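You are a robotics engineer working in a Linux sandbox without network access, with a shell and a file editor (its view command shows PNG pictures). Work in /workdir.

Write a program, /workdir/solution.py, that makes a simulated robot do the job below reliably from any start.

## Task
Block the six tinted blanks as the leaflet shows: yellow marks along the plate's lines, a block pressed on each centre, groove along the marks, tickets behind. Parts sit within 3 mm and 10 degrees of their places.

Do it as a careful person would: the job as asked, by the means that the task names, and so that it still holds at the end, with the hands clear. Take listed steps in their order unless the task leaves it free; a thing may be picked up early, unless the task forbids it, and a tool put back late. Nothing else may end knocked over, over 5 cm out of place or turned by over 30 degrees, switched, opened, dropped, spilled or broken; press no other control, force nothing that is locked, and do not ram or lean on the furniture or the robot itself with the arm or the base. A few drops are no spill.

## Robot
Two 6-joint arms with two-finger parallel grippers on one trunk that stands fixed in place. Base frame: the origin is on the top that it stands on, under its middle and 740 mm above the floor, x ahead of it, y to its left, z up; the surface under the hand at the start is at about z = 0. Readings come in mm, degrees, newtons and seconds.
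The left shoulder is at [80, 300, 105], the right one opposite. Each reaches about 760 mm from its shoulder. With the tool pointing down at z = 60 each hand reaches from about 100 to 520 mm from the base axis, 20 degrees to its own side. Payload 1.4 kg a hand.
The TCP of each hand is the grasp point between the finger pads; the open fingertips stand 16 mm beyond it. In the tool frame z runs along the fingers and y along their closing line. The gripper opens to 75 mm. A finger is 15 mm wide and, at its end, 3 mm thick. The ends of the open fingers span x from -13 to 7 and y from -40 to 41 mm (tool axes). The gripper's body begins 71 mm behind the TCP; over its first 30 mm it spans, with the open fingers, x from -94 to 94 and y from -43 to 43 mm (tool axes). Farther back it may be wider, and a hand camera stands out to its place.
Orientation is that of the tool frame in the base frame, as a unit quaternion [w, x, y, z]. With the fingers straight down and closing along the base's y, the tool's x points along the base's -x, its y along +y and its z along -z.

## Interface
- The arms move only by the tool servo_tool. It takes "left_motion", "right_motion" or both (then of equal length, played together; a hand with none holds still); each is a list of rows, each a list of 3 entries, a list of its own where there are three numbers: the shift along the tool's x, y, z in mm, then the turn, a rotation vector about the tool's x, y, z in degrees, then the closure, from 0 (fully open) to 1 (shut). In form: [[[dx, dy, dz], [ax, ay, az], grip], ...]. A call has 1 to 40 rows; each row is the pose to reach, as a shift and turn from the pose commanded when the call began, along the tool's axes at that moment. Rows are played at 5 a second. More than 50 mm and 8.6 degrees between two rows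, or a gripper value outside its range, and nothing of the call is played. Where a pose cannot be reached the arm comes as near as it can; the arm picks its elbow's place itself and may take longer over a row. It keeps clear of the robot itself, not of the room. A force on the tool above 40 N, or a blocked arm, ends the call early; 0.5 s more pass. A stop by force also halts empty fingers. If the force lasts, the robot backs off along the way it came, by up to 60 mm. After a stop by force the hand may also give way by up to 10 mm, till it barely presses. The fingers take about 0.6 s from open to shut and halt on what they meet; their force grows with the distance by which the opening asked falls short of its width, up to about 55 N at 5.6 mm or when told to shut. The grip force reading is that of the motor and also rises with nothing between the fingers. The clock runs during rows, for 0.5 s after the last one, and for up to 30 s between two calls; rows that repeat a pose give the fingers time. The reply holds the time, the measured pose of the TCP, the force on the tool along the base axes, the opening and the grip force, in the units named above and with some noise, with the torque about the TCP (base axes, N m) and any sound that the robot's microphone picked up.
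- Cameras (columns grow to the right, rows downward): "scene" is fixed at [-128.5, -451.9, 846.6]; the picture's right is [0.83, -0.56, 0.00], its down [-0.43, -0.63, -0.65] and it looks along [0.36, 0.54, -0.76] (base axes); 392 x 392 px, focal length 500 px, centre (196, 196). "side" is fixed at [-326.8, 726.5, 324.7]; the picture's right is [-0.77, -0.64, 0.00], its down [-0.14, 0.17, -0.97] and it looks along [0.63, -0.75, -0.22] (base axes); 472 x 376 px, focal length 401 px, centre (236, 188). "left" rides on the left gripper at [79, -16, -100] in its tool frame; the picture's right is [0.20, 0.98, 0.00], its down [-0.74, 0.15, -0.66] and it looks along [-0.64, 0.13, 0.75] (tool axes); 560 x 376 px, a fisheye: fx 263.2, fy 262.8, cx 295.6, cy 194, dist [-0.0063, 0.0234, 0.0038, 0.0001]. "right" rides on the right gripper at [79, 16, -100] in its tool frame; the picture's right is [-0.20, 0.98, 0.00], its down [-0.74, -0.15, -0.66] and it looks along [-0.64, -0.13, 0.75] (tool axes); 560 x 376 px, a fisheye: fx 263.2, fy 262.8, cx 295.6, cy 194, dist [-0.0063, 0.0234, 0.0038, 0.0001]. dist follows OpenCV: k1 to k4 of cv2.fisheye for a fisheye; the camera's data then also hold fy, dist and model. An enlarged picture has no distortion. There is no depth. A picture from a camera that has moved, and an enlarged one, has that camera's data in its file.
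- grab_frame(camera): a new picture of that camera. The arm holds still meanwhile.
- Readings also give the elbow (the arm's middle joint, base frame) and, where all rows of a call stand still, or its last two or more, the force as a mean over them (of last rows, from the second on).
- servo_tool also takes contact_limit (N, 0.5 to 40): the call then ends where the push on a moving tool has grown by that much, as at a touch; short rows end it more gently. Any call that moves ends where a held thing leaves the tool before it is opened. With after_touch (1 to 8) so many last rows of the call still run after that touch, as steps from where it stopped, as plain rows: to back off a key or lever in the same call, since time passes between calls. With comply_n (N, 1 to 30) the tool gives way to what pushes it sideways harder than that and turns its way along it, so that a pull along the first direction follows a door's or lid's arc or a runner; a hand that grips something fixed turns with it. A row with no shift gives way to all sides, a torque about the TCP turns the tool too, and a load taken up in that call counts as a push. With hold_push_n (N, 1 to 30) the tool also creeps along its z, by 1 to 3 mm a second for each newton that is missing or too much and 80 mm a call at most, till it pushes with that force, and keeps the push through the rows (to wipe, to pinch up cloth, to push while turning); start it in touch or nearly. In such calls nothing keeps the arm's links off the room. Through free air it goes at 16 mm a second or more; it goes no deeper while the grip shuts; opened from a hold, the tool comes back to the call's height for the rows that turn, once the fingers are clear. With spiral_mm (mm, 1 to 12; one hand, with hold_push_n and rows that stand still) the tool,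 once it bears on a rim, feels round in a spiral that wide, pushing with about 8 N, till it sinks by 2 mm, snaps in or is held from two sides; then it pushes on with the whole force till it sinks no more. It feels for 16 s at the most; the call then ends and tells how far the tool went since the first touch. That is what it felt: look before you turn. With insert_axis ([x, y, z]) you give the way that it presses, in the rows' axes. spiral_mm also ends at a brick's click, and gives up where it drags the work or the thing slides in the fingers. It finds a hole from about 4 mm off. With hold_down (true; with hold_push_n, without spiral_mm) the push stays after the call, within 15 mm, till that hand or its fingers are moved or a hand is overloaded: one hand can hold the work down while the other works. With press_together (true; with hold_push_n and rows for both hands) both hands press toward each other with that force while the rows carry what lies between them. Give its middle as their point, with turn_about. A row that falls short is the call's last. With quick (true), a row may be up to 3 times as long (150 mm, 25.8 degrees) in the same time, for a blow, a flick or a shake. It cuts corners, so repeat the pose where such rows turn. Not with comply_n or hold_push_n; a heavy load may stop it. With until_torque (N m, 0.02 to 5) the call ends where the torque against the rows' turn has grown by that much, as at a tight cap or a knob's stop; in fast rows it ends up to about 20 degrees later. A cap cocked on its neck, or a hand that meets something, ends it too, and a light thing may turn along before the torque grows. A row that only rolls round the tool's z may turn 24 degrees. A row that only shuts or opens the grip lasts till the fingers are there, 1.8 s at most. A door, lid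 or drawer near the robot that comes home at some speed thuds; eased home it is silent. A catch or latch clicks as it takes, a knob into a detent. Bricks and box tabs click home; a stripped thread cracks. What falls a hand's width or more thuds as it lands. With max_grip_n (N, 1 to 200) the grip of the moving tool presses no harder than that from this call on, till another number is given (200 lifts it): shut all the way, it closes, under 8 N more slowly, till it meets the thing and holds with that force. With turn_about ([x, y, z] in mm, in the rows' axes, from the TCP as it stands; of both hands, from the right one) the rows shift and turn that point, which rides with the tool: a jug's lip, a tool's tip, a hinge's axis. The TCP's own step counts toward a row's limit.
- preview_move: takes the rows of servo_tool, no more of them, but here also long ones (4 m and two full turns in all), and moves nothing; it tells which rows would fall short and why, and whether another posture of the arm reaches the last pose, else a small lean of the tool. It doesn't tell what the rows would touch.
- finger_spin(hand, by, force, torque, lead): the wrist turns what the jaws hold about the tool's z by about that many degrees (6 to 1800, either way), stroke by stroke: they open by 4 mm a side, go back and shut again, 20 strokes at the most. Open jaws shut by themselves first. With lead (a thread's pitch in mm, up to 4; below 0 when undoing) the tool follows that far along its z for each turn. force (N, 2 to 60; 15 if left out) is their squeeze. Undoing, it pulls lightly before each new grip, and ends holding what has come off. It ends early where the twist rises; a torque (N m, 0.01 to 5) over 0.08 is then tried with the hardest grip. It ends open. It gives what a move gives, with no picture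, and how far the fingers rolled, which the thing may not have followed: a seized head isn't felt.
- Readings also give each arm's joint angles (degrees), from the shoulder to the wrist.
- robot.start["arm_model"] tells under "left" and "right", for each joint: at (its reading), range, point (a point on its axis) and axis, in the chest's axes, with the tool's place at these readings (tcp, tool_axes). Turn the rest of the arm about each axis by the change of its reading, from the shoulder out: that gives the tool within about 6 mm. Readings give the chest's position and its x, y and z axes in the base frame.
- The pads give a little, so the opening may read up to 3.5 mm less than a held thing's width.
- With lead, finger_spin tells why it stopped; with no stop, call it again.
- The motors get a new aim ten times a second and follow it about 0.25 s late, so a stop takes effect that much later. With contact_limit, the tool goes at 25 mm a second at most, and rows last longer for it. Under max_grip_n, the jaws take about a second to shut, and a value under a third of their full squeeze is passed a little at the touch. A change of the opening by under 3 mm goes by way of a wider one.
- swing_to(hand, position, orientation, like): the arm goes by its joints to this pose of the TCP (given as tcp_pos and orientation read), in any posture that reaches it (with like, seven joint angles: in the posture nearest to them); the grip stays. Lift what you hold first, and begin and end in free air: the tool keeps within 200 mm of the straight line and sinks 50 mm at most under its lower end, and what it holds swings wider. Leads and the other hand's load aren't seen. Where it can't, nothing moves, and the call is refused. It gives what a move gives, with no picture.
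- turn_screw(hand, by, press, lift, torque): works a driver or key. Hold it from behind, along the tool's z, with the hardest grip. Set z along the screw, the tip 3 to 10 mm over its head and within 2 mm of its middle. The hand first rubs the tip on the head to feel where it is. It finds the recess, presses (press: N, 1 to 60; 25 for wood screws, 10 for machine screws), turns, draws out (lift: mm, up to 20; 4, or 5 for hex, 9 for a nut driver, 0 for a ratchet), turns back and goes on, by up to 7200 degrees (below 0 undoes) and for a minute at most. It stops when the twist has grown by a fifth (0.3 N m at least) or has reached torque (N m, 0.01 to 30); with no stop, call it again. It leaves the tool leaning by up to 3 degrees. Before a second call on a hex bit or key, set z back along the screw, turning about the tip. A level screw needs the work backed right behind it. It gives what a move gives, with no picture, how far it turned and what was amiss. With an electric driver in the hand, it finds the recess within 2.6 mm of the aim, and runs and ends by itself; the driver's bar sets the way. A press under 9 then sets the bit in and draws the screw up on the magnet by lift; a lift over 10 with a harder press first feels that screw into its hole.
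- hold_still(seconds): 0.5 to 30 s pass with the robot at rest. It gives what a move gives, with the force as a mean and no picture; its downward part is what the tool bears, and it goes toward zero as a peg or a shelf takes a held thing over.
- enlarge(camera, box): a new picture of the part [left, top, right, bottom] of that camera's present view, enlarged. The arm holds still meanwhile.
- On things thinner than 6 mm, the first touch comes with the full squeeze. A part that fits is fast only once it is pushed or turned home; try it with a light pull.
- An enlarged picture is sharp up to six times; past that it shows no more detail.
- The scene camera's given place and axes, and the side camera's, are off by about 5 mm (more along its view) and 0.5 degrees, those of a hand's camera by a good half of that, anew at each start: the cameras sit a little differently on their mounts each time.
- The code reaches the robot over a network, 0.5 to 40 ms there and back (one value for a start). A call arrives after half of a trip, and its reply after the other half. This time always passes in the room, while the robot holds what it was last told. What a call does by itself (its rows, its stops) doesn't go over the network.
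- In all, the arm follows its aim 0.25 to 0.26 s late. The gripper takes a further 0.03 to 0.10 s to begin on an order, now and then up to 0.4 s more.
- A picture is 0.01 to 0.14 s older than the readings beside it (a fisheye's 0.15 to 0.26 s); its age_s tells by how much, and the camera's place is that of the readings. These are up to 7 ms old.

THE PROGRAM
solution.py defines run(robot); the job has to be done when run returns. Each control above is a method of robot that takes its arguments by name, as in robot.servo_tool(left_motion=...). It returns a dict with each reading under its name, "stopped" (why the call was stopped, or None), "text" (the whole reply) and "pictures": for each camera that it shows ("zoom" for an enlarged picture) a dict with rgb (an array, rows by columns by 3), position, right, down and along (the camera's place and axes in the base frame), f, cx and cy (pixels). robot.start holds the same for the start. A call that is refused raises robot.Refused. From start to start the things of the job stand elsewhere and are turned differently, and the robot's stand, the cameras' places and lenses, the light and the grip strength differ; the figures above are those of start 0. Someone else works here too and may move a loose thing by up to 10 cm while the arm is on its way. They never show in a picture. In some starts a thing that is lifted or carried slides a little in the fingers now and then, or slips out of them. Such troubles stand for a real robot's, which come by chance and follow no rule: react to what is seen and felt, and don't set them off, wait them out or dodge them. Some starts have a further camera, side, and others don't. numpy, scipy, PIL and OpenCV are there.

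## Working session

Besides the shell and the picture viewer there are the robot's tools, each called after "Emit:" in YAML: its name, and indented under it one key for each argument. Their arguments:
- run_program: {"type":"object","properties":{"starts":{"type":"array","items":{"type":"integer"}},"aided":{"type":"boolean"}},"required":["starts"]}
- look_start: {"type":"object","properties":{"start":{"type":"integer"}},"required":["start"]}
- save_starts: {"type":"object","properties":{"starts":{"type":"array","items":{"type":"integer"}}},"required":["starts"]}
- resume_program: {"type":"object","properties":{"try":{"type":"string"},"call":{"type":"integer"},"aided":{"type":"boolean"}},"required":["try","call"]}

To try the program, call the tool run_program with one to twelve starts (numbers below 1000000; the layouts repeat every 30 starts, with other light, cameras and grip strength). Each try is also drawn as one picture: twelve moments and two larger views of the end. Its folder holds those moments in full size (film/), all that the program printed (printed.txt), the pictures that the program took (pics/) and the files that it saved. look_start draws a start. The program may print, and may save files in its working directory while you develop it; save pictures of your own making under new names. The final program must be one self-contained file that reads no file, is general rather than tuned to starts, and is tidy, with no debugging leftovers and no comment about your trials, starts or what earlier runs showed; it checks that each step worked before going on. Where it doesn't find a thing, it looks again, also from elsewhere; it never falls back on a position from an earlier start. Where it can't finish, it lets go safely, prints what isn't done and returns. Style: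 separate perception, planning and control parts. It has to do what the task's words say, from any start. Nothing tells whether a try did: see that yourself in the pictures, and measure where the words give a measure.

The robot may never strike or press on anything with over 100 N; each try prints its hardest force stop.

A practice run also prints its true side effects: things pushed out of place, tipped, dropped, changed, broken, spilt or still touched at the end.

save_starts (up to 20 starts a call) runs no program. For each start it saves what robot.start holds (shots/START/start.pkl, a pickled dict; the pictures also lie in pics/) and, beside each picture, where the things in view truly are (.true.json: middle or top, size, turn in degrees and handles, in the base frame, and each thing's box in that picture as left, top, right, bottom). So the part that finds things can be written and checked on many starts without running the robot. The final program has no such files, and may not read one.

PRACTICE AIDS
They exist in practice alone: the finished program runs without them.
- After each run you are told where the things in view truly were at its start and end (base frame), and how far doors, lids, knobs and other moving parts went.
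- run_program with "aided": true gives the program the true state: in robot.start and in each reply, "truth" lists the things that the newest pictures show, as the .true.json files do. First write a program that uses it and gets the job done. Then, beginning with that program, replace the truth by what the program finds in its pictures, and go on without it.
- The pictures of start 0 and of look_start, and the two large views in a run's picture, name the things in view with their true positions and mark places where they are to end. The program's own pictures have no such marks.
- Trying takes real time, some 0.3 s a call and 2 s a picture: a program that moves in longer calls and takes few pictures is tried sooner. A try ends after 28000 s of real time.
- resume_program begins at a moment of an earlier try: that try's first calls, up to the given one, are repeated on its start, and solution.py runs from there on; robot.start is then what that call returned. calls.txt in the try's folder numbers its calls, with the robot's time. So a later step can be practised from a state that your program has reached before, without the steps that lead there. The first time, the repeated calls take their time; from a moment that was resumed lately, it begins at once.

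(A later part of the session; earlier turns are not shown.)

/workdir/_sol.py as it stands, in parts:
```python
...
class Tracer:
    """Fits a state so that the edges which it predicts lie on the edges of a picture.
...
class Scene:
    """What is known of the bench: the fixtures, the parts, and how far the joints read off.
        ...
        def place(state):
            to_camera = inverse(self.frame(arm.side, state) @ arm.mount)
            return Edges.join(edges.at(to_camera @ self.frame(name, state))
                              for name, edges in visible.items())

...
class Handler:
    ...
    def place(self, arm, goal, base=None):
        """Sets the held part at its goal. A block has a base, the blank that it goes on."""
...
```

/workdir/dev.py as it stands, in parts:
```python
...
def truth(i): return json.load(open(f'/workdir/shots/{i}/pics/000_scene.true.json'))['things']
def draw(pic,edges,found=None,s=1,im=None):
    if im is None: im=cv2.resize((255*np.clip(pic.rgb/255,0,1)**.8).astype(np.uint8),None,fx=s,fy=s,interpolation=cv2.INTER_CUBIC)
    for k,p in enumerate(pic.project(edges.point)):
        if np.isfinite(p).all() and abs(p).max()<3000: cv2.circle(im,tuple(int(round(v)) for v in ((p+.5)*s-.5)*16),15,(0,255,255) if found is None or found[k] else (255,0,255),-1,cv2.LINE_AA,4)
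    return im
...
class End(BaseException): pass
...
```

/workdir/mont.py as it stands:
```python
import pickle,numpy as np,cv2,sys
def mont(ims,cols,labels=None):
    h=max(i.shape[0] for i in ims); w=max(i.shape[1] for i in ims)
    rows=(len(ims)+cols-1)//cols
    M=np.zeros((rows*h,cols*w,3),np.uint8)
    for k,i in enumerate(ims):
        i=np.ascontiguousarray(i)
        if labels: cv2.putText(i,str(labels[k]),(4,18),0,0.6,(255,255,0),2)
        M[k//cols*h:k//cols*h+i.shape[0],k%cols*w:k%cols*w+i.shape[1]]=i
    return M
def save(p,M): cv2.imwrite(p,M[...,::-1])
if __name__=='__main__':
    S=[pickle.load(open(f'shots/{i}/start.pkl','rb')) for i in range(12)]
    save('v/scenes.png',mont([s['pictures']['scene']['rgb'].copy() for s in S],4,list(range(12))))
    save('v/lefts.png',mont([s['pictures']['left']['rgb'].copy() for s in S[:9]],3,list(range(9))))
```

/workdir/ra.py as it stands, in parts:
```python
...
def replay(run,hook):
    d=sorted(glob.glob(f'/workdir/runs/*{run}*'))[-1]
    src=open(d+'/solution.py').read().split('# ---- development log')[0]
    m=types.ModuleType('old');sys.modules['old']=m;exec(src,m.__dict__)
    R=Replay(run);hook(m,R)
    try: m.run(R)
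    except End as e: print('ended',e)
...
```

```bash
cd /workdir && cat rp.py b1.py zs.py ends.py dev.py sm.py; cat runs/024_start106/log.txt | grep -v nudge | grep -v poise | grep -E "id |PICK|STOCK|END|setback|^  [a-z]+ (blank|block|ticket)|anchor|INSPECT"
```

```text
# replay a run with the source it was made with, capturing every measure()
import glob,sys,types,pickle,cv2,numpy as np
from dev import rec,Replay,End,draw
def capture(run,cache=True):
    import os
    d=sorted(glob.glob(f'/workdir/runs/*{run}*'))[-1]
    fn=d+'/cap.pkl'
    if cache and os.path.exists(fn): return pickle.load(open(fn,'rb'))
    src=open(d+'/solution.py').read().split('# ---- development log')[0]
    m=types.ModuleType('old');sys.modules['old']=m;exec(src,m.__dict__)
    R=Replay(run);out=[]
    f=m.Eyes.measure
    def g(s,v,p,*a,**k):
        before=s.scene.pose(p);r=f(s,v,p,*a,**k)
        arm=min(s.scene.arms.values(),key=lambda a:np.linalg.norm(a.pose[:3,3]-v.eye))
        out.append(dict(i=R.i,kind=p.kind,colour=p.colour,support=p.support,before=before,after=s.scene.pose(p),cam=v.pose,white=v.picture.white,ok=r,hand=arm.pose,opening=arm.opening,side=arm.side,mount=arm.mount,joints=arm.joints,offsets=s.scene.offsets(arm.side).copy(),
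          plate=s.scene.frame('plate'),fixtures={n:s.scene.frame(n) for n in s.scene.fixtures},solids=[('self' if o is p else o if isinstance(o,str) else str(o),x.planes.astype('f4'),x.wire[:0]) for o,x in v.solids]))
        return r
    m.Eyes.measure=g
    try: m.run(R)
    except (End,Exception) as e: print('replay ended',repr(e))
    pickle.dump(out,open(fn,'wb'));return out
if __name__=='__main__': print(len(capture(sys.argv[1],False)))
from dev import *
import _sol
from rp import capture
def cases(run):
    S,C=rec(run)
    for c in capture(run):
        pic=Picture(C[c['i']-1][2]['pictures']['zoom'],c['white'])
        part=object()
        v=View(pic,c['cam'],[(part if o=='self' else o,Solid(p,w)) for o,p,w in c['solids']])
        m={'blank':BLANK,'ticket':TICKET}.get(c['kind']) or BLOCKS[c['colour']]
        yield c,v,m,part
last={}
_p=Tracer.polish
def P(s,st): last['fit']=_p(s,st);last['t']=s;return last['fit']
Tracer.polish=P
def show(c,v,m,part,s=1):
    held=c['support'] in('left','right')
    pose,share=v.trace(m,c['before'],np.array((HELD_SPREADS if held else STANDING_SPREADS)[c['kind']]),part)
    f=last['fit'];e=last['t'].place(f.state)
    return draw(v.picture,e,f.found,s),share,[round(f.found[e.channel==ch].mean(),2) for ch in np.unique(e.channel)]
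if __name__=='__main__':
    want=[int(a) for a in sys.argv[2:]];ims=[];L=[]
    for c,v,m,part in cases(sys.argv[1]):
        if c['i'] in want:
            im,share,g=show(c,v,m,part);ims.append(cv2.resize(im,(440,440),interpolation=cv2.INTER_AREA));L.append(f"{c['i']} {g}".replace('np.float64',''))
    save('v/b1.png',mont(ims,3,L))
# zs.py run call...  : shows the pictures of those calls
from dev import *
S,C=rec(sys.argv[1]);ims=[];L=[]
size=int(sys.argv[2])
for a in sys.argv[3:]:
    r=C[int(a)-1][2]
    for k,p in (r.get('pictures') or {}).items():
        im=p['rgb'];s=size/max(im.shape[:2]);ims.append(cv2.resize((255*(im/255.)**.7).astype(np.uint8),None,fx=s,fy=s,interpolation=cv2.INTER_AREA));L.append(a)
save('v/zs.png',mont(ims,min(len(ims),1320//size),L))
# ends.py prefix : the last film frame of each run
import cv2,glob,sys,numpy as np
from mont import mont,save
ims=[];L=[]
for d in sorted(glob.glob(f'runs/{sys.argv[1]}*')):
    im=cv2.imread(sorted(glob.glob(d+'/film/*'))[-1])[...,::-1]
    ims.append(np.ascontiguousarray(im[70:330,150:490]));L.append(d.split('start')[-1])
save('v/ends.png',mont(ims,4,L))
import glob,pickle,json,types,sys
def source(): return ''.join(open(f).read() for f in sorted(glob.glob('/workdir/src/*.py')))
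open('/workdir/_sol.py','w').write(source())
import importlib; sys.dont_write_bytecode=True
from _sol import *
from mont import mont,save
np.set_printoptions(precision=2,suppress=True,linewidth=200)
def start(i): return pickle.load(open(f'/workdir/shots/{i}/start.pkl','rb'))
def truth(i): return json.load(open(f'/workdir/shots/{i}/pics/000_scene.true.json'))['things']
def draw(pic,edges,found=None,s=1,im=None):
    if im is None: im=cv2.resize((255*np.clip(pic.rgb/255,0,1)**.8).astype(np.uint8),None,fx=s,fy=s,interpolation=cv2.INTER_CUBIC)
    for k,p in enumerate(pic.project(edges.point)):
        if np.isfinite(p).all() and abs(p).max()<3000: cv2.circle(im,tuple(int(round(v)) for v in ((p+.5)*s-.5)*16),15,(0,255,255) if found is None or found[k] else (255,0,255),-1,cv2.LINE_AA,4)
    return im
def readpose(r,h):
    q=r[h+'_orientation'];T=shift(*r[h+'_tcp_pos']);T[:3,:3]=Rotation.from_quat([*q[1:],q[0]]).as_matrix();return T
def rec(run):
    d=sorted(glob.glob(f'/workdir/runs/*{run}*') if isinstance(run,str) else glob.glob(f'/workdir/runs/*_start{run}'))[-1]
    S,C=pickle.load(open(d+'/rec.pkl','rb'))
    files=iter(sorted((f for f in glob.glob(d+'/pics/*.png') if '/000_' not in f),key=lambda f:int(f.split('/')[-1].split('_')[0])))
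    for r in [S]+[c[2] for c in C]:
        if isinstance(r,dict):
            for k,p in (r.get('pictures') or {}).items():
                p['rgb']=cv2.imdecode(p['rgb'],1) if p['rgb'] is not None else cv2.imread(f'{d}/pics/000_{k}.png' if r is S else next(files))[...,::-1].copy()
    return S,C
class End(BaseException): pass
class Replay:
    class Refused(Exception): pass
    def __init__(s,run): s.start,s.C=rec(run);s.i=0
    def __getattr__(s,name):
        def g(**kw):
            if s.i>=len(s.C) or s.C[s.i][0]!=name: raise End(s.i,name)
            s.i+=1;r=s.C[s.i-1][2]
            if isinstance(r,tuple): raise s.Refused(r[1])
            return r
        return g
# sm.py prefix : one summary per run
import glob,re,sys,numpy as np
for d in sorted(glob.glob(f'/workdir/runs/{sys.argv[1]}*')):
    try: L=open(d+'/log.txt').read().split('\n')
    except OSError: continue
    at={'blank':[],'block':[]};sh={}
    for l in L:
        m=re.search(r'al ([\d.]+) (blank|block|ticket) ([\d.]+)',l)
        if m:
            sh.setdefault('al',[]).append(float(m[1]));sh.setdefault(m[2],[]).append(float(m[3]))
            a=re.search(r'AT\[(.*?)\]',l)
            if a and m[2] in at: v=list(map(float,a[1].split()));at[m[2]].append(f'{np.hypot(*v[:2]):.1f}')
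    taps=sum(int(m[1]) for l in L if (m:=re.search(r'nudge (\d+)x',l)))
    print(d.split('/')[-1],'taps',taps,'min',*[f'{k} {min(v):.2f}' for k,v in sh.items()],'| blank',*at['blank'],'| block',*at['block'])
    for l in L:
        if l.startswith(('!!','STOCK','PUT')) or 'failed' in l or ' False' in l: print('    ',l[:150])
anchor #5 plate True al 0.86 [360 172 -3] [345.0 179.0 -2.1]
anchor #7 left board True al 0.86 [353 362 0] [349.8 360.6 1.3]
  id #9 blank [262 360 20] grey -0.01 0.92
  id #10 blank [351 360 20] brown 0.37 0.97
  id #11 blank [436 363 20] green -0.40 0.99
  id #12 block [248 433 9] red 0.00 1.00
  id #13 block [292 435 9] red 0.00 0.97
  id #14 block [327 357 25] NO 0.27
  id #15 block [340 447 9] red 0.00 1.00
  id #16 block [364 358 25] NO 0.22
  id #17 ticket [380 426 8] green -0.46 0.95
  id #18 ticket [450 428 8] grey -0.03 0.99
  id #19 ticket [485 429 8] brown 0.33 1.00
  id #20 ticket [442 261 10] NO 0.26
anchor #24 right board True al 0.81 [348 -7 -3] [338.4 -15.5 -2.3]
  id #26 blank [253 -14 20] brown 0.33 0.99
  id #27 blank [292 -209 0] NO 0.07
  id #28 blank [338 -17 20] green -0.49 1.00
  id #29 blank [366 -213 0] NO 0.09
  id #30 blank [423 -20 20] grey -0.02 1.00
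  id #31 block [237 -6 25] red 0.00 0.53
  id #32 block [266 -31 25] NO 0.35
  id #33 block [241 -102 9] blue 0.00 0.84
  id #34 block [279 -91 9] blue 0.00 0.96
  id #35 block [325 -93 9] blue 0.00 0.99
PICK #36 grey blank left lean 0 cost 0.8 [265 361 20] sag [-0.0 0.1 -0.2 0.1 0.0 0.0] fr [0.2 0.7 0.5 0.6 0.4 0.3]
PICK #64 brown blank left lean 0 cost 0.8 [351 364 20] sag [-0.1 0.1 -0.3 0.1 0.0 0.0] fr [0.2 0.7 0.5 0.6 0.4 0.3]
PICK #87 green blank left lean 0 cost 0.8 [435 368 20] sag [-0.1 0.0 -0.2 0.0 0.0 -0.1] fr [0.2 0.6 0.6 0.7 0.4 0.3]
PICK #115 green blank left lean 0 cost 0.8 [339 -16 20] sag [-0.1 -0.1 -0.1 0.0 0.0 -0.1] fr [0.2 0.7 0.5 0.6 0.4 0.4]
PICK #138 grey blank left lean 0 cost 0.8 [424 -19 20] sag [-0.1 -0.1 -0.1 0.0 0.0 -0.1] fr [0.2 0.7 0.5 0.6 0.4 0.3]
PICK #166 red block left lean 0 cost 0.9 [291 439 9] sag [-0.1 -0.1 -0.1 0.1 0.0 -0.1] fr [0.1 0.7 0.6 0.7 0.4 0.3]
PICK #192 red block left lean 0 cost 0.9 [339 452 9] sag [-0.1 -0.0 0.0 -0.1 0.0 -0.0] fr [0.1 0.7 0.6 0.7 0.4 0.3]
PICK #220 red block left lean 0 cost 0.9 [247 438 9] sag [-0.0 -0.1 -0.1 0.1 0.0 -0.1] fr [0.2 0.7 0.5 0.6 0.4 0.3]
PICK #252 blue block left lean 0 cost 0.9 [242 -102 9] sag [-0.1 -0.1 -0.1 -0.0 0.0 -0.1] fr [0.1 0.7 0.5 0.6 0.4 0.3]
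PICK #293 blue block left lean 0 cost 0.9 [280 -90 9] sag [-0.1 -0.1 -0.2 0.1 0.0 -0.1] fr [0.1 0.7 0.5 0.6 0.4 0.3]
PICK #317 green ticket left lean 0 cost 0.0 [378 431 8] sag [-0.2 -0.1 -0.0 -0.0 0.0 -0.1] fr [0.1 0.7 0.5 0.6 0.4 0.3]
PICK #363 grey ticket left lean 0 cost 0.0 [448 434 8] sag [-0.2 -0.1 0.1 -0.2 0.0 -0.1] fr [0.1 0.7 0.5 0.6 0.4 0.3]
!! setback #370 the grey ticket is not where it was
STOCK #372 ['ticket'] [448 434]
  id #375 blank [509 439 0] NO 0.00
  id #376 ticket [378 431 8] NO 0.55
  id #377 ticket [448 434 8] grey -0.02 1.00
  id #378 ticket [444 267 10] NO 0.48
PICK #378 brown ticket left lean 0 cost 0.0 [483 435 8] sag [-0.1 0.1 -0.2 0.0 0.0 -0.0] fr [0.1 0.7 0.6 0.6 0.4 0.3]
PICK #414 grey ticket left lean 0 cost 0.0 [448 434 8] sag [-0.1 -0.2 0.1 -0.2 -0.0 -0.0] fr [0.1 0.7 0.6 0.7 0.4 0.3]
INSPECT #474
END #494 ['the back brown blank', 'the block on the back brown blank'] 
  grey blank plate [-40.7 79.7 22.0 89.5] 
  brown blank plate [-40.8 0.4 22.0 89.8] 
  green blank plate [-41.2 -79.7 22.0 -90.9] 
  red block plate [-40.5 0.9 30.0 90.5] 
  red block plate [-41.0 79.8 30.0 90.5] 
  red block plate [-41.5 -79.9 30.0 -90.9] 
  green ticket plate [100.0 -80.0 10.0 -90.0] 
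  brown ticket plate [100.0 0.0 10.0 -90.0] 
  brown blank right board [-85.0 0.4 20.0 -10.1] 
  green blank plate [40.0 -79.1 22.0 90.0] 
  grey blank plate [39.2 80.5 22.0 90.3] 
  red block right board [-99.5 -2.6 25.0 -4.5] 
  blue block plate [38.3 80.2 30.0 90.8] 
  blue block plate [39.3 -78.9 30.0 90.3] 
  blue block right board [-10.0 -77.3 9.4 88.3] 
  grey ticket plate [100.0 80.0 10.0 -90.0]
```

```bash
cd /workdir && python3 zs.py 024_start106 420 25 31 12 && cp v/zs.png v/a.png; head -60 runs/024_start98/log.txt | grep -v nudge | grep -v poise
```

```text
cal left True [2.0 0.0 -3.8 -0.1 -0.0 -0.1] 0.95
anchor #5 plate True al 0.84 [347 118 0] [368.6 85.9 0.1]
anchor #7 left board True al 0.81 [351 282 3] [362.0 280.9 3.0]
  id #9 blank [279 277 20] grey -0.04 1.00
  id #10 blank [364 280 20] brown 0.31 1.00
  id #11 blank [416 349 8] NO 0.14
  id #12 blank [439 284 20] green -0.41 0.98
  id #13 block [258 353 9] red 0.00 1.00
  id #14 block [302 354 9] red 0.00 0.99
  id #15 block [347 357 9] red 0.00 0.95
  id #16 block [352 296 25] NO 0.39
  id #17 block [368 275 28] NO 0.18
  id #18 block [451 493 0] NO 0.18
  id #19 ticket [390 347 8] green -0.48 0.99
  id #20 ticket [460 351 8] grey -0.05 0.98
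  id #21 ticket [495 352 8] brown 0.30 0.99
cal right True [2.4 -2.5 2.0 -0.0 -0.1 -0.0] 1.00
  #25 align failed al 0.50
anchor #25 right board False al 0.50 [358 -112 6] [0.0 0.0 0.0]
anchor #27 right board True al 0.55 [358 -109 6] [346.6 -124.3 1.8]
  id #29 blank [263 -128 20] brown 0.35 0.99
  id #30 blank [298 -314 0] NO 0.00
  id #31 blank [349 -124 20] green -0.41 1.00
  id #32 blank [371 -314 0] NO 0.00
  id #33 blank [427 -124 20] grey -0.01 1.00
  id #34 block [244 -141 25] NO 0.38
  id #35 block [246 -115 25] NO 0.16
  id #36 block [269 -142 25] NO 0.40
  id #37 block [272 -117 25] NO 0.33
  id #38 block [247 -204 9] blue 0.00 0.84
  id #39 block [294 -202 9] blue 0.00 1.00
  id #40 block [339 -201 9] blue 0.00 0.99
PICK #40 green blank right lean 0 cost 1.8 [347 -124 20] sag [-0.0 -0.1 -0.0 0.0 0.0 -0.1] fr [0.2 0.7 0.6 0.6 0.4 0.4]
  #42 align failed al 0.49
  #43 align failed al 0.49
!! setback #43 the right camera cannot make out the plate or a board
STOCK #45 ['blank'] [347 -124]
  id #48 blank [372 -130 8] green -0.43 0.75
  id #49 block [273 -148 25] NO 0.22
  id #50 block [279 -112 8] NO 0.29
  id #51 block [295 -120 8] NO 0.25
  id #52 block [309 -208 9] blue 0.00 1.00
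  id #53 block [354 -208 8] blue 0.00 0.93
PICK #53 grey blank right lean 25 cost 5.2 [423 -130 20] sag [-0.0 -0.1 -0.0 -0.1 0.0 -0.0] fr [0.2 0.7 0.6 0.6 0.4 0.4]
   #56 al 0.73 blank 0.00 d[0.2 0.3 -0.0 -0.0 0.0 0.0] hand[-3.3 3.7 24.3 -1.1 0.2 -0.0]
!! setback #56 the grey blank is not where it was
STOCK #58 ['blank'] [422 -131]
  id #61 blank [453 -133 8] grey -0.02 0.72
  id #62 blank [581 -110 0] NO 0.00
  id #63 blank [581 13 0] NO 0.00
  id #64 block [575 -99 0] NO 0.00
  id #65 block [575 -98 0] NO 0.00
  id #66 block [575 -96 0] NO 0.00
  id #67 block [575 -54 0] NO 0.00
  id #68 block [576 -102 0] NO 0.00
  id #69 block [576 -101 0] NO 0.00
  id #70 block [576 -99 0] NO 0.00
  id #71 block [576 -98 0] NO 0.00
  id #72 block [576 -96 0] NO 0.00
  id #73 block [578 -102 0] NO 0.00
```

View /workdir/v/a.png

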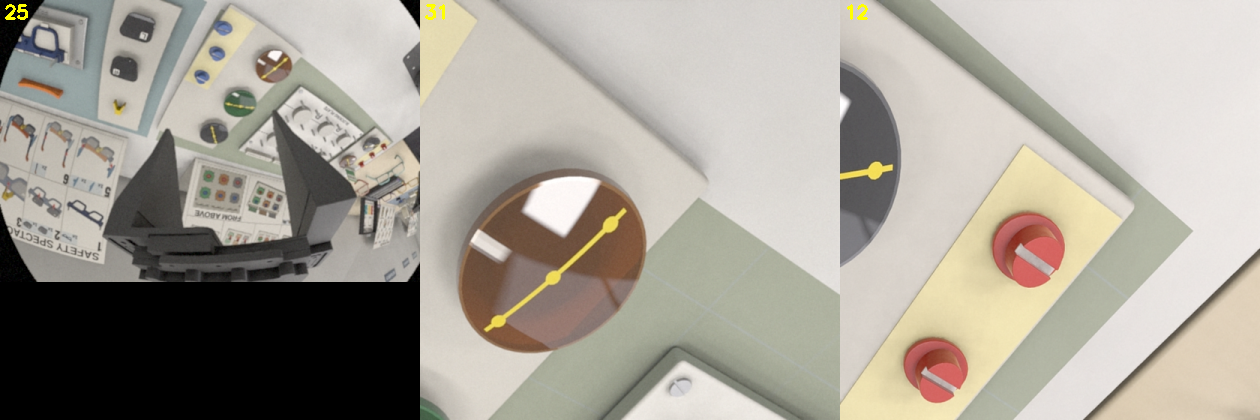

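```bash
cd /workdir && cat ra.py ra2.py ra3.py | head -80; python3 zs.py 024_start98 650 25 27 42 43
```

```text
# ra.py run call : replay with own source up to a call; prints the aims of that call; saves the scene state
import glob,sys,types,pickle,numpy as np
from dev import Replay,End
np.set_printoptions(precision=1,suppress=True,linewidth=200)
def replay(run,hook):
    d=sorted(glob.glob(f'/workdir/runs/*{run}*'))[-1]
    src=open(d+'/solution.py').read().split('# ---- development log')[0]
    m=types.ModuleType('old');sys.modules['old']=m;exec(src,m.__dict__)
    R=Replay(run);hook(m,R)
    try: m.run(R)
    except End as e: print('ended',e)
if __name__=='__main__':
    want=[int(a) for a in sys.argv[2:]]
    def hook(m,R):
        f=m.Arm.aim
        def g(s,aims,**k):
            if R.i+1 in want:
                print('call',R.i+1,'offsets',s.scene.offsets(s.side),'sag',s.sag,'joints',s.joints)
                for a in aims: print(a,s.kinematics.forward(a)[:3,3])
                if R.i+1==max(want): raise End()
            f(s,aims,**k)
        m.Arm.aim=g
    replay(sys.argv[1],hook)
# ra2.py run first last : aims and joints per call
from ra import *
np.set_printoptions(precision=2)
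a,b=int(sys.argv[2]),int(sys.argv[3])
def hook(m,R):
    f=m.Arm.aim
    def g(s,aims,**k):
        j=s.joints;p=s.kinematics.forward(j)[:3,3];f(s,aims,**k)
        if a<=R.i<=b:
            if R.i==a or not hasattr(R,'p'): print('joints',j,'sag',s.sag,'fr',s.friction);R.p=1
            print(R.i,len(aims),'aim',(aims[1] if len(aims)==3 else aims[-1])-j,'moved',s.joints-j,(s.kinematics.forward(s.joints)[:3,3]-p).round(1),s.force.round(0))
        if R.i>b: raise End()
    m.Arm.aim=g
replay(sys.argv[1],hook)
# ra3.py run : the push's wind-up and the offsets at each press
from ra import *
np.set_printoptions(precision=2)
def hook(m,R):
    f=m.Arm.push
    def g(s,force,point,**k):
        if force:
            j=s.joints;lev=s.rates(s.joints,m.carry(s.pose,point))[:,2]
            print(R.i+1,s.side,'off',s.scene.offsets(s.side),'z',s.pose[:3,2],'pt',point,'lever',lev.round(0),end=' ')
        f(s,force,point,**k)
        if force: print('moved',s.joints-j,flush=True)
    m.Arm.push=g
    f2=m.Handler.pick
    def g2(s,part,plan):
        if part.kind=='ticket': raise End()
        f2(s,part,plan)
    m.Handler.pick=g2
replay(sys.argv[1],hook)
```

View /workdir/v/zs.png

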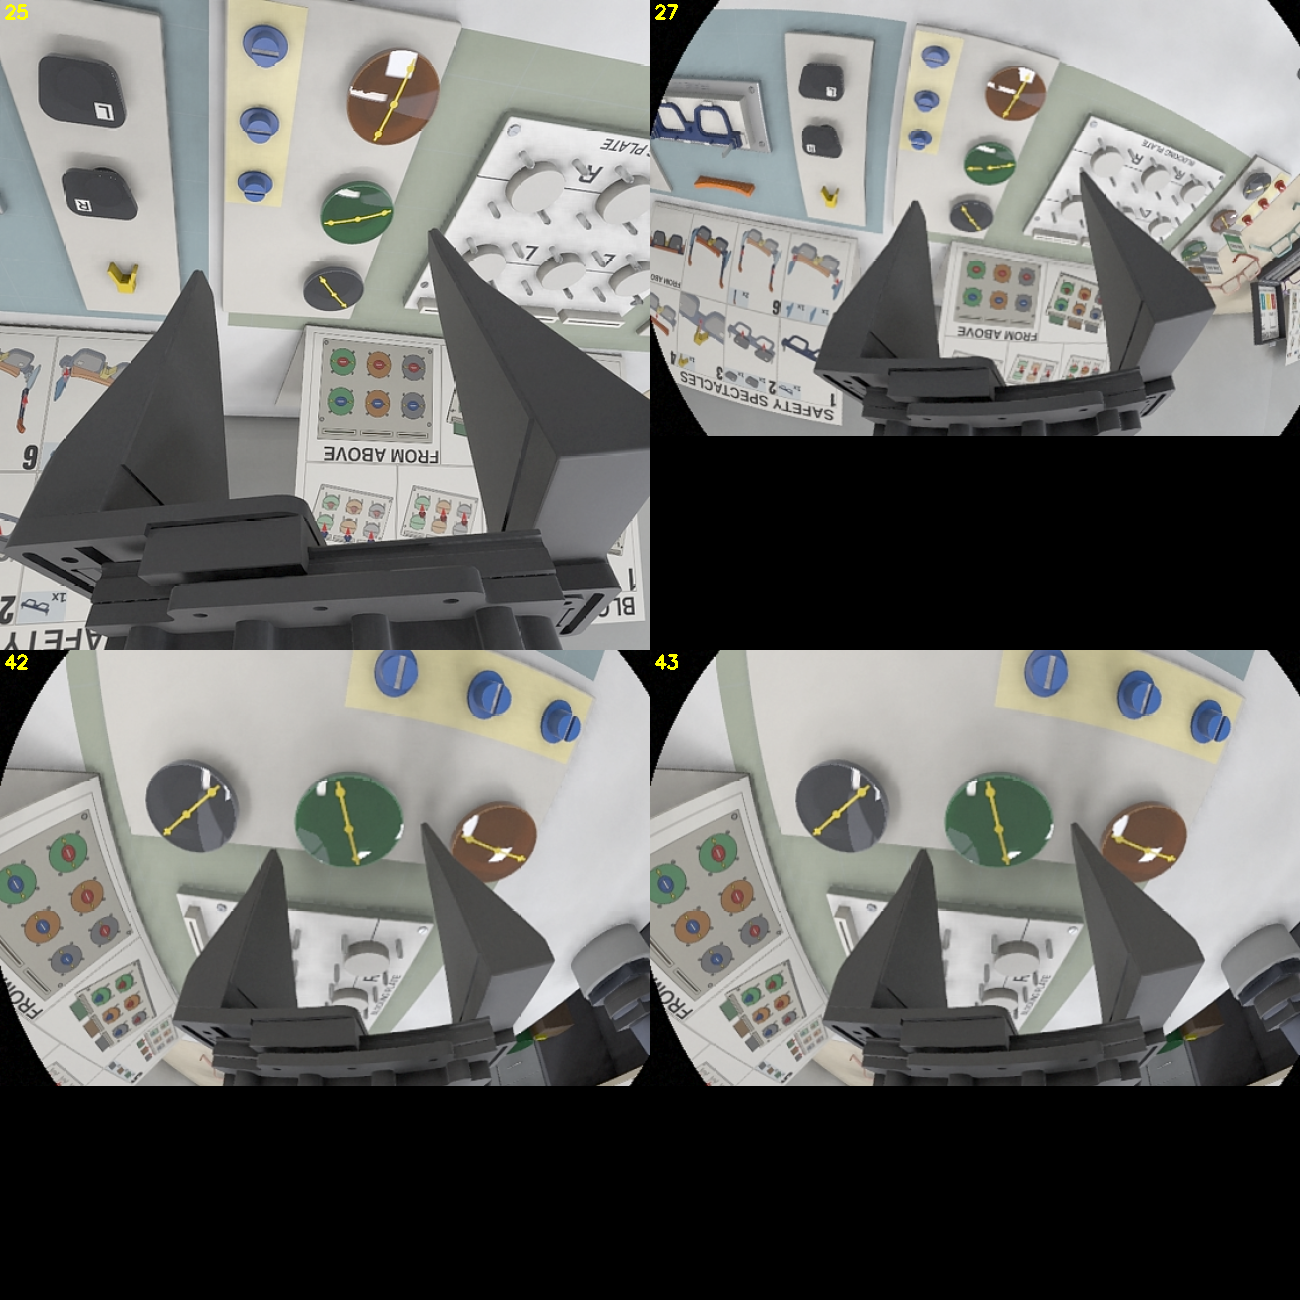

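```bash
cd /workdir && cat > al.py <<'EOF'
# al.py run call... : replay with own source; draws the align fits of those calls
from ra import *
from dev import draw,mont,save
want=[int(a) for a in sys.argv[2:]];ims=[];L=[]
def hook(m,R):
    last={}
    p=m.Tracer.polish
    def P(s,st): last['fit']=p(s,st);last['t']=s;return last['fit']
    m.Tracer.polish=P
    f=m.Scene.align
    def g(s,arm,pic,*a,**k):
        sd=np.sqrt(np.diag(s.covariance));r=f(s,arm,pic,*a,**k)
        if R.i in want:
            F=last['fit'];print(R.i,r,round(F.share,2),F.state,'\n   sd',sd)
            ims.append(draw(pic,last['t'].place(F.state),F.found,1.16));L.append(f'{R.i} {F.share:.2f}')
        if R.i>=max(want): raise End()
        return r
    m.Scene.align=g
replay(sys.argv[1],hook)
save('v/al.png',mont(ims,2,L))
EOF
python3 al.py 024_start98 5 7 25 27 42 43; python3 -c "
from dev import *
for t in truth(8): print(t)" | head -30
```

```text
5 True 0.84 [368.6  85.9   0.1   0.    0.    0.    0.    0.    0.   -0.   -0.8  -0.1  -4.3  -2.1   0.6   0.    0.    0.    0.    0.    0. ] 
   sd [14.9 15.9  3.3  1.   1.   1.   1.   1.   1.   1.9  1.7  1.7  1.9  1.9  2.1  2.2  2.2  2.2  2.2  2.2  2.2]
7 True 0.81 [372.9  80.8  -0.5 362.  280.9   3.    0.    0.    0.   -0.3  -0.3  -0.8  -4.8  -2.6  -0.4   0.    0.    0.    0.    0.    0. ] 
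   sd [ 8.1 10.   2.4 11.1 10.6  3.2  1.   1.   1.   1.8  1.6  1.5  0.8  0.9  2.   2.2  2.2  2.2  2.2  2.2  2.2]
25 False 0.5 [ 376.8   86.7    0.7  361.5  286.6    4.2  344.3 -123.1    2.    -1.3   -0.5   -0.6   -4.8   -2.6   -0.1   -1.4    0.7   -0.2    1.8   -0.9    1.9] 
   sd [ 6.5  9.   1.8  4.2  8.7  1.8 16.2 16.3  3.6  1.9  1.2  1.   0.9  0.9  1.3  2.1  1.9  1.8  2.1  2.   2.2]
27 True 0.55 [ 375.8   85.4    0.5  361.4  285.4    4.   346.6 -124.3    1.8   -1.1   -0.5   -0.6   -4.8   -2.6   -0.2   -1.7    0.7   -0.3    1.9   -0.8    1.7] 
   sd [ 6.5  9.   1.8  4.2  8.7  1.8 16.  16.9  3.6  1.9  1.2  1.   0.9  0.9  1.3  2.1  1.9  1.8  2.1  2.   2.3]
42 False 0.49 [ 375.2   84.5    0.2  361.8  284.5    3.7  345.1 -125.1    1.5   -1.    -0.4   -0.7   -4.8   -2.6   -0.4   -1.2    0.3    0.     2.    -0.4    2.5] 
   sd [3.7 4.6 0.9 4.1 4.4 0.9 5.4 4.2 0.9 1.3 1.2 1.  0.9 0.9 1.2 1.  1.5 1.5 0.9 0.9 1.5]
43 False 0.49 [ 375.4   84.8    0.3  361.6  284.8    3.8  345.8 -124.8    1.6   -1.    -0.5   -0.7   -4.8   -2.6   -0.3   -1.2    0.4   -0.1    2.    -0.3    2.4] 
   sd [3.7 4.6 0.9 4.1 4.4 0.9 5.4 4.2 0.9 1.3 1.2 1.  0.9 0.9 1.2 1.4 1.8 1.8 1.3 1.3 1.8]
ended 
{'name': 'tinted blank', 'centre': [256.0, 279.0, 24.0], 'size': [55.0, 55.0, 8.0], 'yaw': -51.0, 'tilt': 0, 'foot_top_z': [20.0, 28.0], 'box': [136, 262, 159, 281]}
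{'name': 'edging block', 'centre': [236.0, 355.0, 16.0], 'size': [25.0, 19.0, 14.0], 'yaw': -86.0, 'tilt': 0, 'foot_top_z': [9.0, 23.0], 'box': [125, 292, 135, 302]}
{'name': 'tinted blank', 'centre': [435.0, -122.0, 24.0], 'size': [55.0, 55.0, 8.0], 'yaw': -139.0, 'tilt': 0, 'foot_top_z': [20.0, 28.0], 'box': [191, 160, 209, 172]}
{'name': 'edging block', 'centre': [252.0, -203.0, 16.0], 'size': [25.0, 19.0, 14.0], 'yaw': -89.0, 'tilt': 0, 'foot_top_z': [9.0, 23.0], 'box': [260, 177, 267, 184]}
{'name': 'job ticket', 'centre': [439.0, 356.0, 33.0], 'size': [60.0, 1.0, 50.0], 'yaw': -86.0, 'tilt': 3, 'foot_top_z': [8.0, 58.0], 'box': [62, 235, 84, 260]}
{'name': 'tinted blank', 'centre': [265.0, -126.0, 24.0], 'size': [55.0, 55.0, 8.0], 'yaw': -9.0, 'tilt': 0, 'foot_top_z': [20.0, 28.0], 'box': [235, 182, 254, 196]}
{'name': 'edging block', 'centre': [281.0, 358.0, 16.0], 'size': [25.0, 19.0, 14.0], 'yaw': -86.0, 'tilt': 0, 'foot_top_z': [9.0, 23.0], 'box': [112, 283, 121, 293]}
{'name': 'tinted blank', 'centre': [341.0, 284.0, 24.0], 'size': [55.0, 55.0, 8.0], 'yaw': -111.0, 'tilt': 0, 'foot_top_z': [20.0, 28.0], 'box': [111, 247, 133, 264]}
{'name': 'edging block', 'centre': [297.0, -202.0, 16.0], 'size': [25.0, 19.0, 14.0], 'yaw': -89.0, 'tilt': 0, 'foot_top_z': [9.0, 23.0], 'box': [248, 171, 255, 178]}
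{'name': 'job ticket', 'centre': [474.0, 358.0, 33.0], 'size': [60.0, 1.0, 50.0], 'yaw': -86.0, 'tilt': 3, 'foot_top_z': [8.0, 58.0], 'box': [53, 229, 74, 254]}
{'name': 'tinted blank', 'centre': [426.0, 290.0, 24.0], 'size': [55.0, 55.0, 8.0], 'yaw': -26.0, 'tilt': 0, 'foot_top_z': [20.0, 28.0], 'box': [87, 232, 109, 249]}
{'name': 'edging block', 'centre': [326.0, 361.0, 16.0], 'size': [25.0, 19.0, 14.0], 'yaw': -86.0, 'tilt': 0, 'foot_top_z': [9.0, 23.0], 'box': [98, 274, 108, 283]}
{'name': 'tinted blank', 'centre': [350.0, -124.0, 24.0], 'size': [55.0, 55.0, 8.0], 'yaw': -69.0, 'tilt': 0, 'foot_top_z': [20.0, 28.0], 'box': [212, 171, 231, 184]}
{'name': 'edging block', 'centre': [342.0, -201.0, 16.0], 'size': [25.0, 19.0, 14.0], 'yaw': -89.0, 'tilt': 0, 'foot_top_z': [9.0, 23.0], 'box': [236, 165, 243, 172]}
{'name': 'job ticket', 'centre': [369.0, 351.0, 33.0], 'size': [60.0, 1.0, 50.0], 'yaw': -86.0, 'tilt': 3, 'foot_top_z': [8.0, 58.0], 'box': [82, 248, 103, 273]}
{'name': 'right safety lens', 'centre': [358.0, -306.0, 23.0], 'size': [46.0, 36.0, 6.0], 'yaw': -90.0, 'tilt': 0, 'foot_top_z': [20.0, 26.0], 'box': [248, 144, 263, 154]}
```

View /workdir/v/al.png

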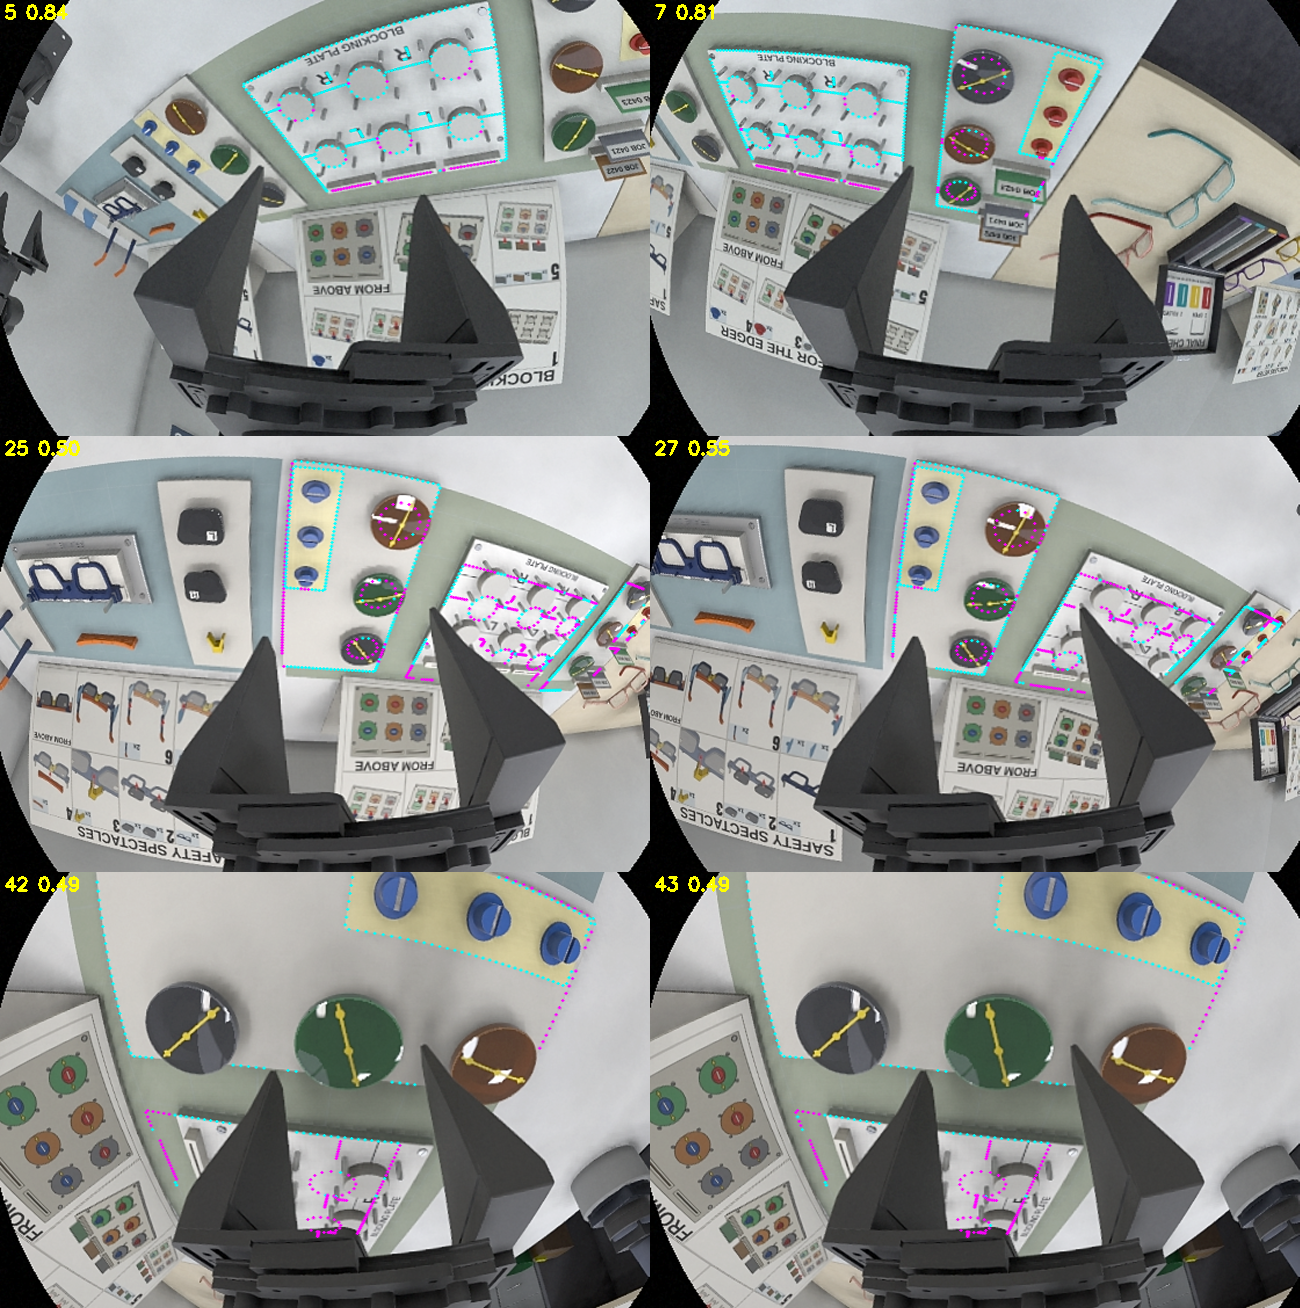

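```bash
cd /workdir && grep -v nudge runs/024_start107/log.txt | grep -v poise | awk '/PICK #3[89]|PICK #4[0-9][0-9]/{p=1} p' | cut -c1-150 | head -90; ls runs/*/cap.pkl
```

```text
PICK #398 blue block left lean 0 cost 0.9 [199 113 9] sag [-0.2 -0.1 0.2 -0.1 0.1 -0.2] fr [0.1 0.8 0.5 0.5 0.4 0.2]
   #402 al 0.88 block 0.96 hand[16.9 2.8 22.0 -0.5 0.9 -0.5]
   #406 al 0.81 block 0.93 hand[1.2 2.3 -0.5 -0.3 0.7 0.2]
   #411 al 0.85 block 0.93 hand[-0.2 -0.4 -1.2 0.6 -0.0 0.7]
   #415 al 0.85 block 1.00 w13.5 held[0.3 0.2 10.1]
   #418 al 0.50 block 1.00 miss[7.0 1.6 38.1 -0.7 -0.1 -0.2] F[1 -0 1]
   #418 al 0.50 blank 0.19 d[-1.2 0.2 0.0 0.0 -0.0 -2.5]
!! setback #418 the grey blank is not where it was
PUT BACK #418
   #421 al 0.84 block 1.00 miss[0.7 4.9 24.1 0.2 -1.2 0.1] F[-0 -1 1]
   #424 al 0.84 block 1.00 miss[-4.7 -2.7 14.1 -1.3 2.3 -0.3] F[0 -2 0]
   #427 al 0.85 block 1.00 miss[-3.7 -2.3 14.1 -1.2 2.0 -0.3] F[-0 0 -1]
   #430 al 0.85 block 1.00 miss[1.7 0.2 -0.1 0.6 -1.7 -0.4] F[-2 2 3]
   #435 al 0.86 block 0.94 d[1.6 0.2 -0.0 0.6 0.2 -0.5] AT[1.6 0.2 -0.5]
STOCK #435 ['blank'] [386 470 387 463 199 113]
  id #439 blank [387 461 22] grey -0.03 0.96
  id #440 block [319 395 27] NO 0.27
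  id #441 block [367 370 27] NO 0.46
  id #442 block [374 395 27] NO 0.39
  id #443 block [400 379 27] NO 0.22
  id #444 ticket [448 381 10] NO 0.25
PICK #444 blue block left lean 0 cost 0.9 [243 115 9] sag [-0.0 -0.4 0.2 -0.0 0.1 -0.0] fr [0.1 0.8 0.5 0.5 0.4 0.3]
   #448 al 0.85 block 0.96 hand[14.5 3.9 22.5 -1.4 0.2 2.6]
   #452 al 0.84 block 0.80 hand[0.2 1.3 0.9 -0.2 0.3 1.1]
   #456 al 0.81 block 0.97 w13.5 held[-1.6 0.1 12.4]
  #458 align failed al 0.49
   #460 al 0.76 block 0.93 miss[-17.9 2.6 34.9 0.2 0.7 -0.0] F[1 -0 1]
   #463 al 0.92 block 0.93 miss[-2.3 -2.0 12.5 -1.5 -0.3 -0.1] F[1 -0 1]
   #467 al 0.97 block 0.97 miss[2.3 -1.9 13.3 -1.4 -1.3 0.1] F[0 -0 -1]
   #470 al 0.95 block 0.97 miss[0.6 -2.5 12.9 -1.6 -1.0 -0.2] F[2 0 1]
  #472 push 24 [0.6 0.9 20.7]
   #478 al 0.83 block 0.76 AT[-0.0 0.8 0.2]
PICK #478 blue block left lean 0 cost 2.0 [275 117 9] sag [-0.2 -0.3 -0.0 0.1 -0.0 -0.1] fr [0.1 0.8 0.6 0.6 0.5 0.3]
   #482 al 0.67 block 0.98 hand[4.1 1.8 23.8 -0.0 -0.6 1.2]
   #486 al 0.73 block 0.98 hand[-0.0 0.6 3.2 0.2 -0.4 0.1]
   #491 al 0.76 block 0.98 hand[-0.1 0.7 -0.6 -0.2 0.2 0.0]
   #495 al 0.68 block 0.88 w13.5 held[-0.4 0.1 10.5]
   #498 al 0.79 block 0.95 miss[-1.2 1.1 31.8 -0.0 0.1 0.1] F[-0 -1 1]
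   #501 al 0.80 block 0.91 miss[0.3 -2.3 12.2 -2.1 -0.0 0.1] F[3 -0 0]
  #503 push 24 [1.2 0.0 20.5]
   #509 al 0.82 block 0.97 AT[0.4 1.5 0.1]
PICK #509 blue block left lean 0 cost 0.9 [288 118 9] sag [-0.2 -0.3 0.0 0.1 -0.0 -0.2] fr [0.1 0.8 0.5 0.5 0.5 0.3]
   #512 al 0.81 block 0.00 d[0.0 0.0 0.0 0.0 0.0 0.0] hand[9.6 1.9 23.1 -0.3 0.1 0.0]
!! setback #512 the blue block is not where it was
STOCK #514 ['block'] [288 118]
  id #517 blank [299 -19 0] NO 0.00
  id #518 block [197 117 9] blue 0.00 1.00
PICK #518 blue block left lean 0 cost 0.9 [197 116 9] sag [-0.2 -0.1 0.0 0.0 -0.0 -0.1] fr [0.2 0.8 0.4 0.5 0.5 0.3]
   #521 al 0.86 block 0.00 d[0.0 0.0 0.0 0.0 0.0 0.0] hand[3.3 5.4 22.2 0.2 0.9 -0.4]
!! setback #521 the blue block is not where it was
STOCK #523 ['block'] [197 116]
  id #526 blank [296 -23 0] NO 0.10
  id #527 block [244 150 8] blue 0.00 0.90
PICK #527 blue block left lean 0 cost 0.9 [246 149 8] sag [-0.2 0.0 -0.0 0.1 -0.0 -0.1] fr [0.2 0.7 0.5 0.5 0.5 0.2]
   #530 al 0.81 block 0.96 hand[1.6 -4.0 26.4 -0.0 -0.4 -5.6]
   #534 al 0.73 block 0.80 hand[0.6 2.0 -0.2 0.2 0.4 -0.6]
   #538 al 0.84 block 0.73 w13.8 held[-2.3 0.2 10.4]
   #542 al 0.81 block 0.73 miss[17.1 -3.0 38.6 0.4 -0.9 -0.1] F[-0 -0 1]
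   #545 al 0.83 block 0.73 miss[0.8 2.0 11.2 2.0 0.1 0.3] F[1 -0 1]
   #555 al 0.82 block 0.75 miss[-1.2 1.2 9.8 1.9 0.5 0.4] F[1 -1 -2]
   #561 al 0.82 block 0.73 miss[-1.4 1.4 10.3 2.3 0.0 0.5] F[1 -0 -0]
  #563 push 24 [0.8 -0.2 22.0]
   #569 al 0.83 block 0.80 AT[-0.5 -1.3 -0.6]
PICK #569 green ticket left lean 0 cost 0.0 [270 635 8] sag [-0.2 -0.0 0.1 0.1 -0.0 -0.1] fr [0.2 0.7 0.5 0.5 0.5 0.2]
   #572 al 0.68 ticket 0.92 hand[-0.7 -2.4 18.6 0.2 1.5 -0.1]
   #576 al 0.67 ticket 0.98 hand[-1.3 -0.3 -1.7 0.1 0.7 -0.2]
   #580 al 0.71 ticket 0.84 w0.5 held[1.8 -0.9 5.9]
   #583 al 0.86 ticket 0.98 miss[-7.1 -2.6 30.4 1.5 -2.5 0.7] F[2 0 1]
   #586 al 0.78 ticket 0.93 miss[0.2 2.0 25.5 1.7 2.3 0.1] F[0 -0 -0]
   #589 al 0.81 ticket 0.97 miss[0.5 -0.9 11.5 -0.5 1.8 0.0] F[2 0 2]
   #592 al 0.84 ticket 0.96 miss[0.6 0.0 0.7 -0.2 0.5 -0.3] F[-0 -1 2]
   #596 al 0.81 ticket 0.94 AT[0.0 -0.0 0.0]
PICK #596 grey ticket left lean 5 cost 0.2 [340 634 8] sag [0.0 -0.0 -0.3 0.3 0.2 -0.0] fr [0.2 0.7 0.4 0.4 0.5 0.2]
   #599 al 0.74 ticket 1.00 hand[0.9 -2.5 20.2 -0.1 1.3 0.2]
   #603 al 0.72 ticket 0.85 hand[-2.1 4.1 -2.1 -0.0 0.1 -0.0]
   #610 al 0.70 ticket 1.00 hand[-3.2 -3.5 -2.3 1.1 1.0 -0.2]
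   #621 al 0.72 ticket 0.88 hand[0.5 0.4 0.2 2.3 -0.2 -0.3]
   #625 al 0.74 ticket 0.97 w0.5 held[-1.8 -0.3 6.0]
   #628 al 0.85 ticket 0.92 miss[2.6 0.2 32.6 0.6 -0.9 -0.1] F[4 2 1]
   #631 al 0.80 ticket 0.86 d[1.5 1.0 -0.8 0.8 -2.0 -0.0] miss[0.8 1.3 21.9 1.2 1.3 -0.1] F[4 3 0]
   #634 al 0.82 ticket 0.89 miss[-2.0 1.0 20.2 0.8 2.0 0.0] F[4 3 1]
   #649 al 0.81 ticket 0.88 miss[-1.5 3.3 22.3 2.9 3.3 0.6] F[3 2 1]
   #660 al 0.81 ticket 0.97 miss[-1.5 2.4 24.8 3.2 4.3 0.1] F[2 0 2]
   #663 al 0.83 ticket 0.97 miss[-0.5 -0.3 10.5 1.5 4.0 0.1] F[-3 -2 0]
   #666 al 0.82 ticket 0.86 miss[0.6 0.3 2.2 -0.1 0.7 -0.1] F[-1 -2 1]
   #669 al 0.81 ticket 0.86 miss[0.4 0.2 1.3 0.2 -0.2 -0.1] F[4 2 6]
   #673 al 0.86 ticket 1.00 AT[0.0 -0.0 0.0]
PICK #673 brown ticket left lean 10 cost 0.5 [375 634 8] sag [0.0 -0.1 -0.4 0.2 0.2 0.1] fr [0.2 0.8 0.6 0.6 0.5 0.2]
   #676 al 0.73 ticket 0.97 hand[0.5 -3.9 17.4 -0.5 1.0 0.2]
   #680 al 0.69 ticket 0.97 hand[1.1 -0.7 0.6 0.2 -0.0 0.1]
runs/014_start2/cap.pkl
runs/016_start2/cap.pkl
runs/018_start2/cap.pkl
runs/019_start30/cap.pkl
runs/019_start33/cap.pkl
runs/020_start63/cap.pkl
runs/020_start72/cap.pkl
runs/020_start74/cap.pkl
runs/020_start84/cap.pkl
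```

```bash
cd /workdir && grep -v nudge runs/024_start107/log.txt | grep -E "anchor|PICK|setback|STOCK|PUT" | cut -c1-90 | head -40
```

```text
anchor #5 plate True al 0.86 [360 392 3] [344.6 391.4 2.8]
anchor #7 left board True al 0.79 [233 579 3] [232.8 574.6 1.1]
anchor #22 right board True al 0.60 [304 219 3] [293.6 194.7 2.9]
STOCK #34 ['ticket'] []
PICK #79 green blank left lean 0 cost 0.8 [325 568 20] sag [-0.1 0.2 -0.3 -0.0 0.0 0.0] fr
PICK #115 green blank left lean 0 cost 0.8 [294 195 20] sag [-0.0 0.1 -0.1 0.0 0.1 0.1] fr
PICK #139 grey blank left lean 0 cost 0.8 [153 571 20] sag [0.0 0.0 -0.3 0.2 0.1 -0.0] fr 
PICK #185 brown blank left lean 0 cost 0.8 [239 570 20] sag [0.0 -0.1 -0.2 0.2 0.1 0.0] fr
PICK #211 brown blank left lean 0 cost 0.8 [209 191 20] sag [0.1 -0.1 -0.2 0.3 0.1 0.0] fr
PICK #248 grey blank left lean 0 cost 0.8 [379 200 20] sag [-0.0 -0.0 -0.0 0.0 0.1 -0.2] f
PICK #297 red block left lean 0 cost 0.9 [138 649 9] sag [0.1 -0.3 0.5 -0.4 0.1 -0.1] fr [
PICK #330 red block left lean 0 cost 0.9 [184 648 9] sag [0.0 -0.1 0.1 0.1 0.1 -0.1] fr [0
PICK #361 red block left lean 0 cost 0.9 [229 647 9] sag [-0.0 0.0 0.0 -0.1 0.1 -0.1] fr [
PICK #398 blue block left lean 0 cost 0.9 [199 113 9] sag [-0.2 -0.1 0.2 -0.1 0.1 -0.2] fr
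!! setback #418 the grey blank is not where it was
PUT BACK #418
STOCK #435 ['blank'] [386 470 387 463 199 113]
PICK #444 blue block left lean 0 cost 0.9 [243 115 9] sag [-0.0 -0.4 0.2 -0.0 0.1 -0.0] fr
PICK #478 blue block left lean 0 cost 2.0 [275 117 9] sag [-0.2 -0.3 -0.0 0.1 -0.0 -0.1] f
PICK #509 blue block left lean 0 cost 0.9 [288 118 9] sag [-0.2 -0.3 0.0 0.1 -0.0 -0.2] fr
!! setback #512 the blue block is not where it was
STOCK #514 ['block'] [288 118]
PICK #518 blue block left lean 0 cost 0.9 [197 116 9] sag [-0.2 -0.1 0.0 0.0 -0.0 -0.1] fr
!! setback #521 the blue block is not where it was
STOCK #523 ['block'] [197 116]
PICK #527 blue block left lean 0 cost 0.9 [246 149 8] sag [-0.2 0.0 -0.0 0.1 -0.0 -0.1] fr
PICK #569 green ticket left lean 0 cost 0.0 [270 635 8] sag [-0.2 -0.0 0.1 0.1 -0.0 -0.1] 
PICK #596 grey ticket left lean 5 cost 0.2 [340 634 8] sag [0.0 -0.0 -0.3 0.3 0.2 -0.0] fr
PICK #673 brown ticket left lean 10 cost 0.5 [375 634 8] sag [0.0 -0.1 -0.4 0.2 0.2 0.1] f
```

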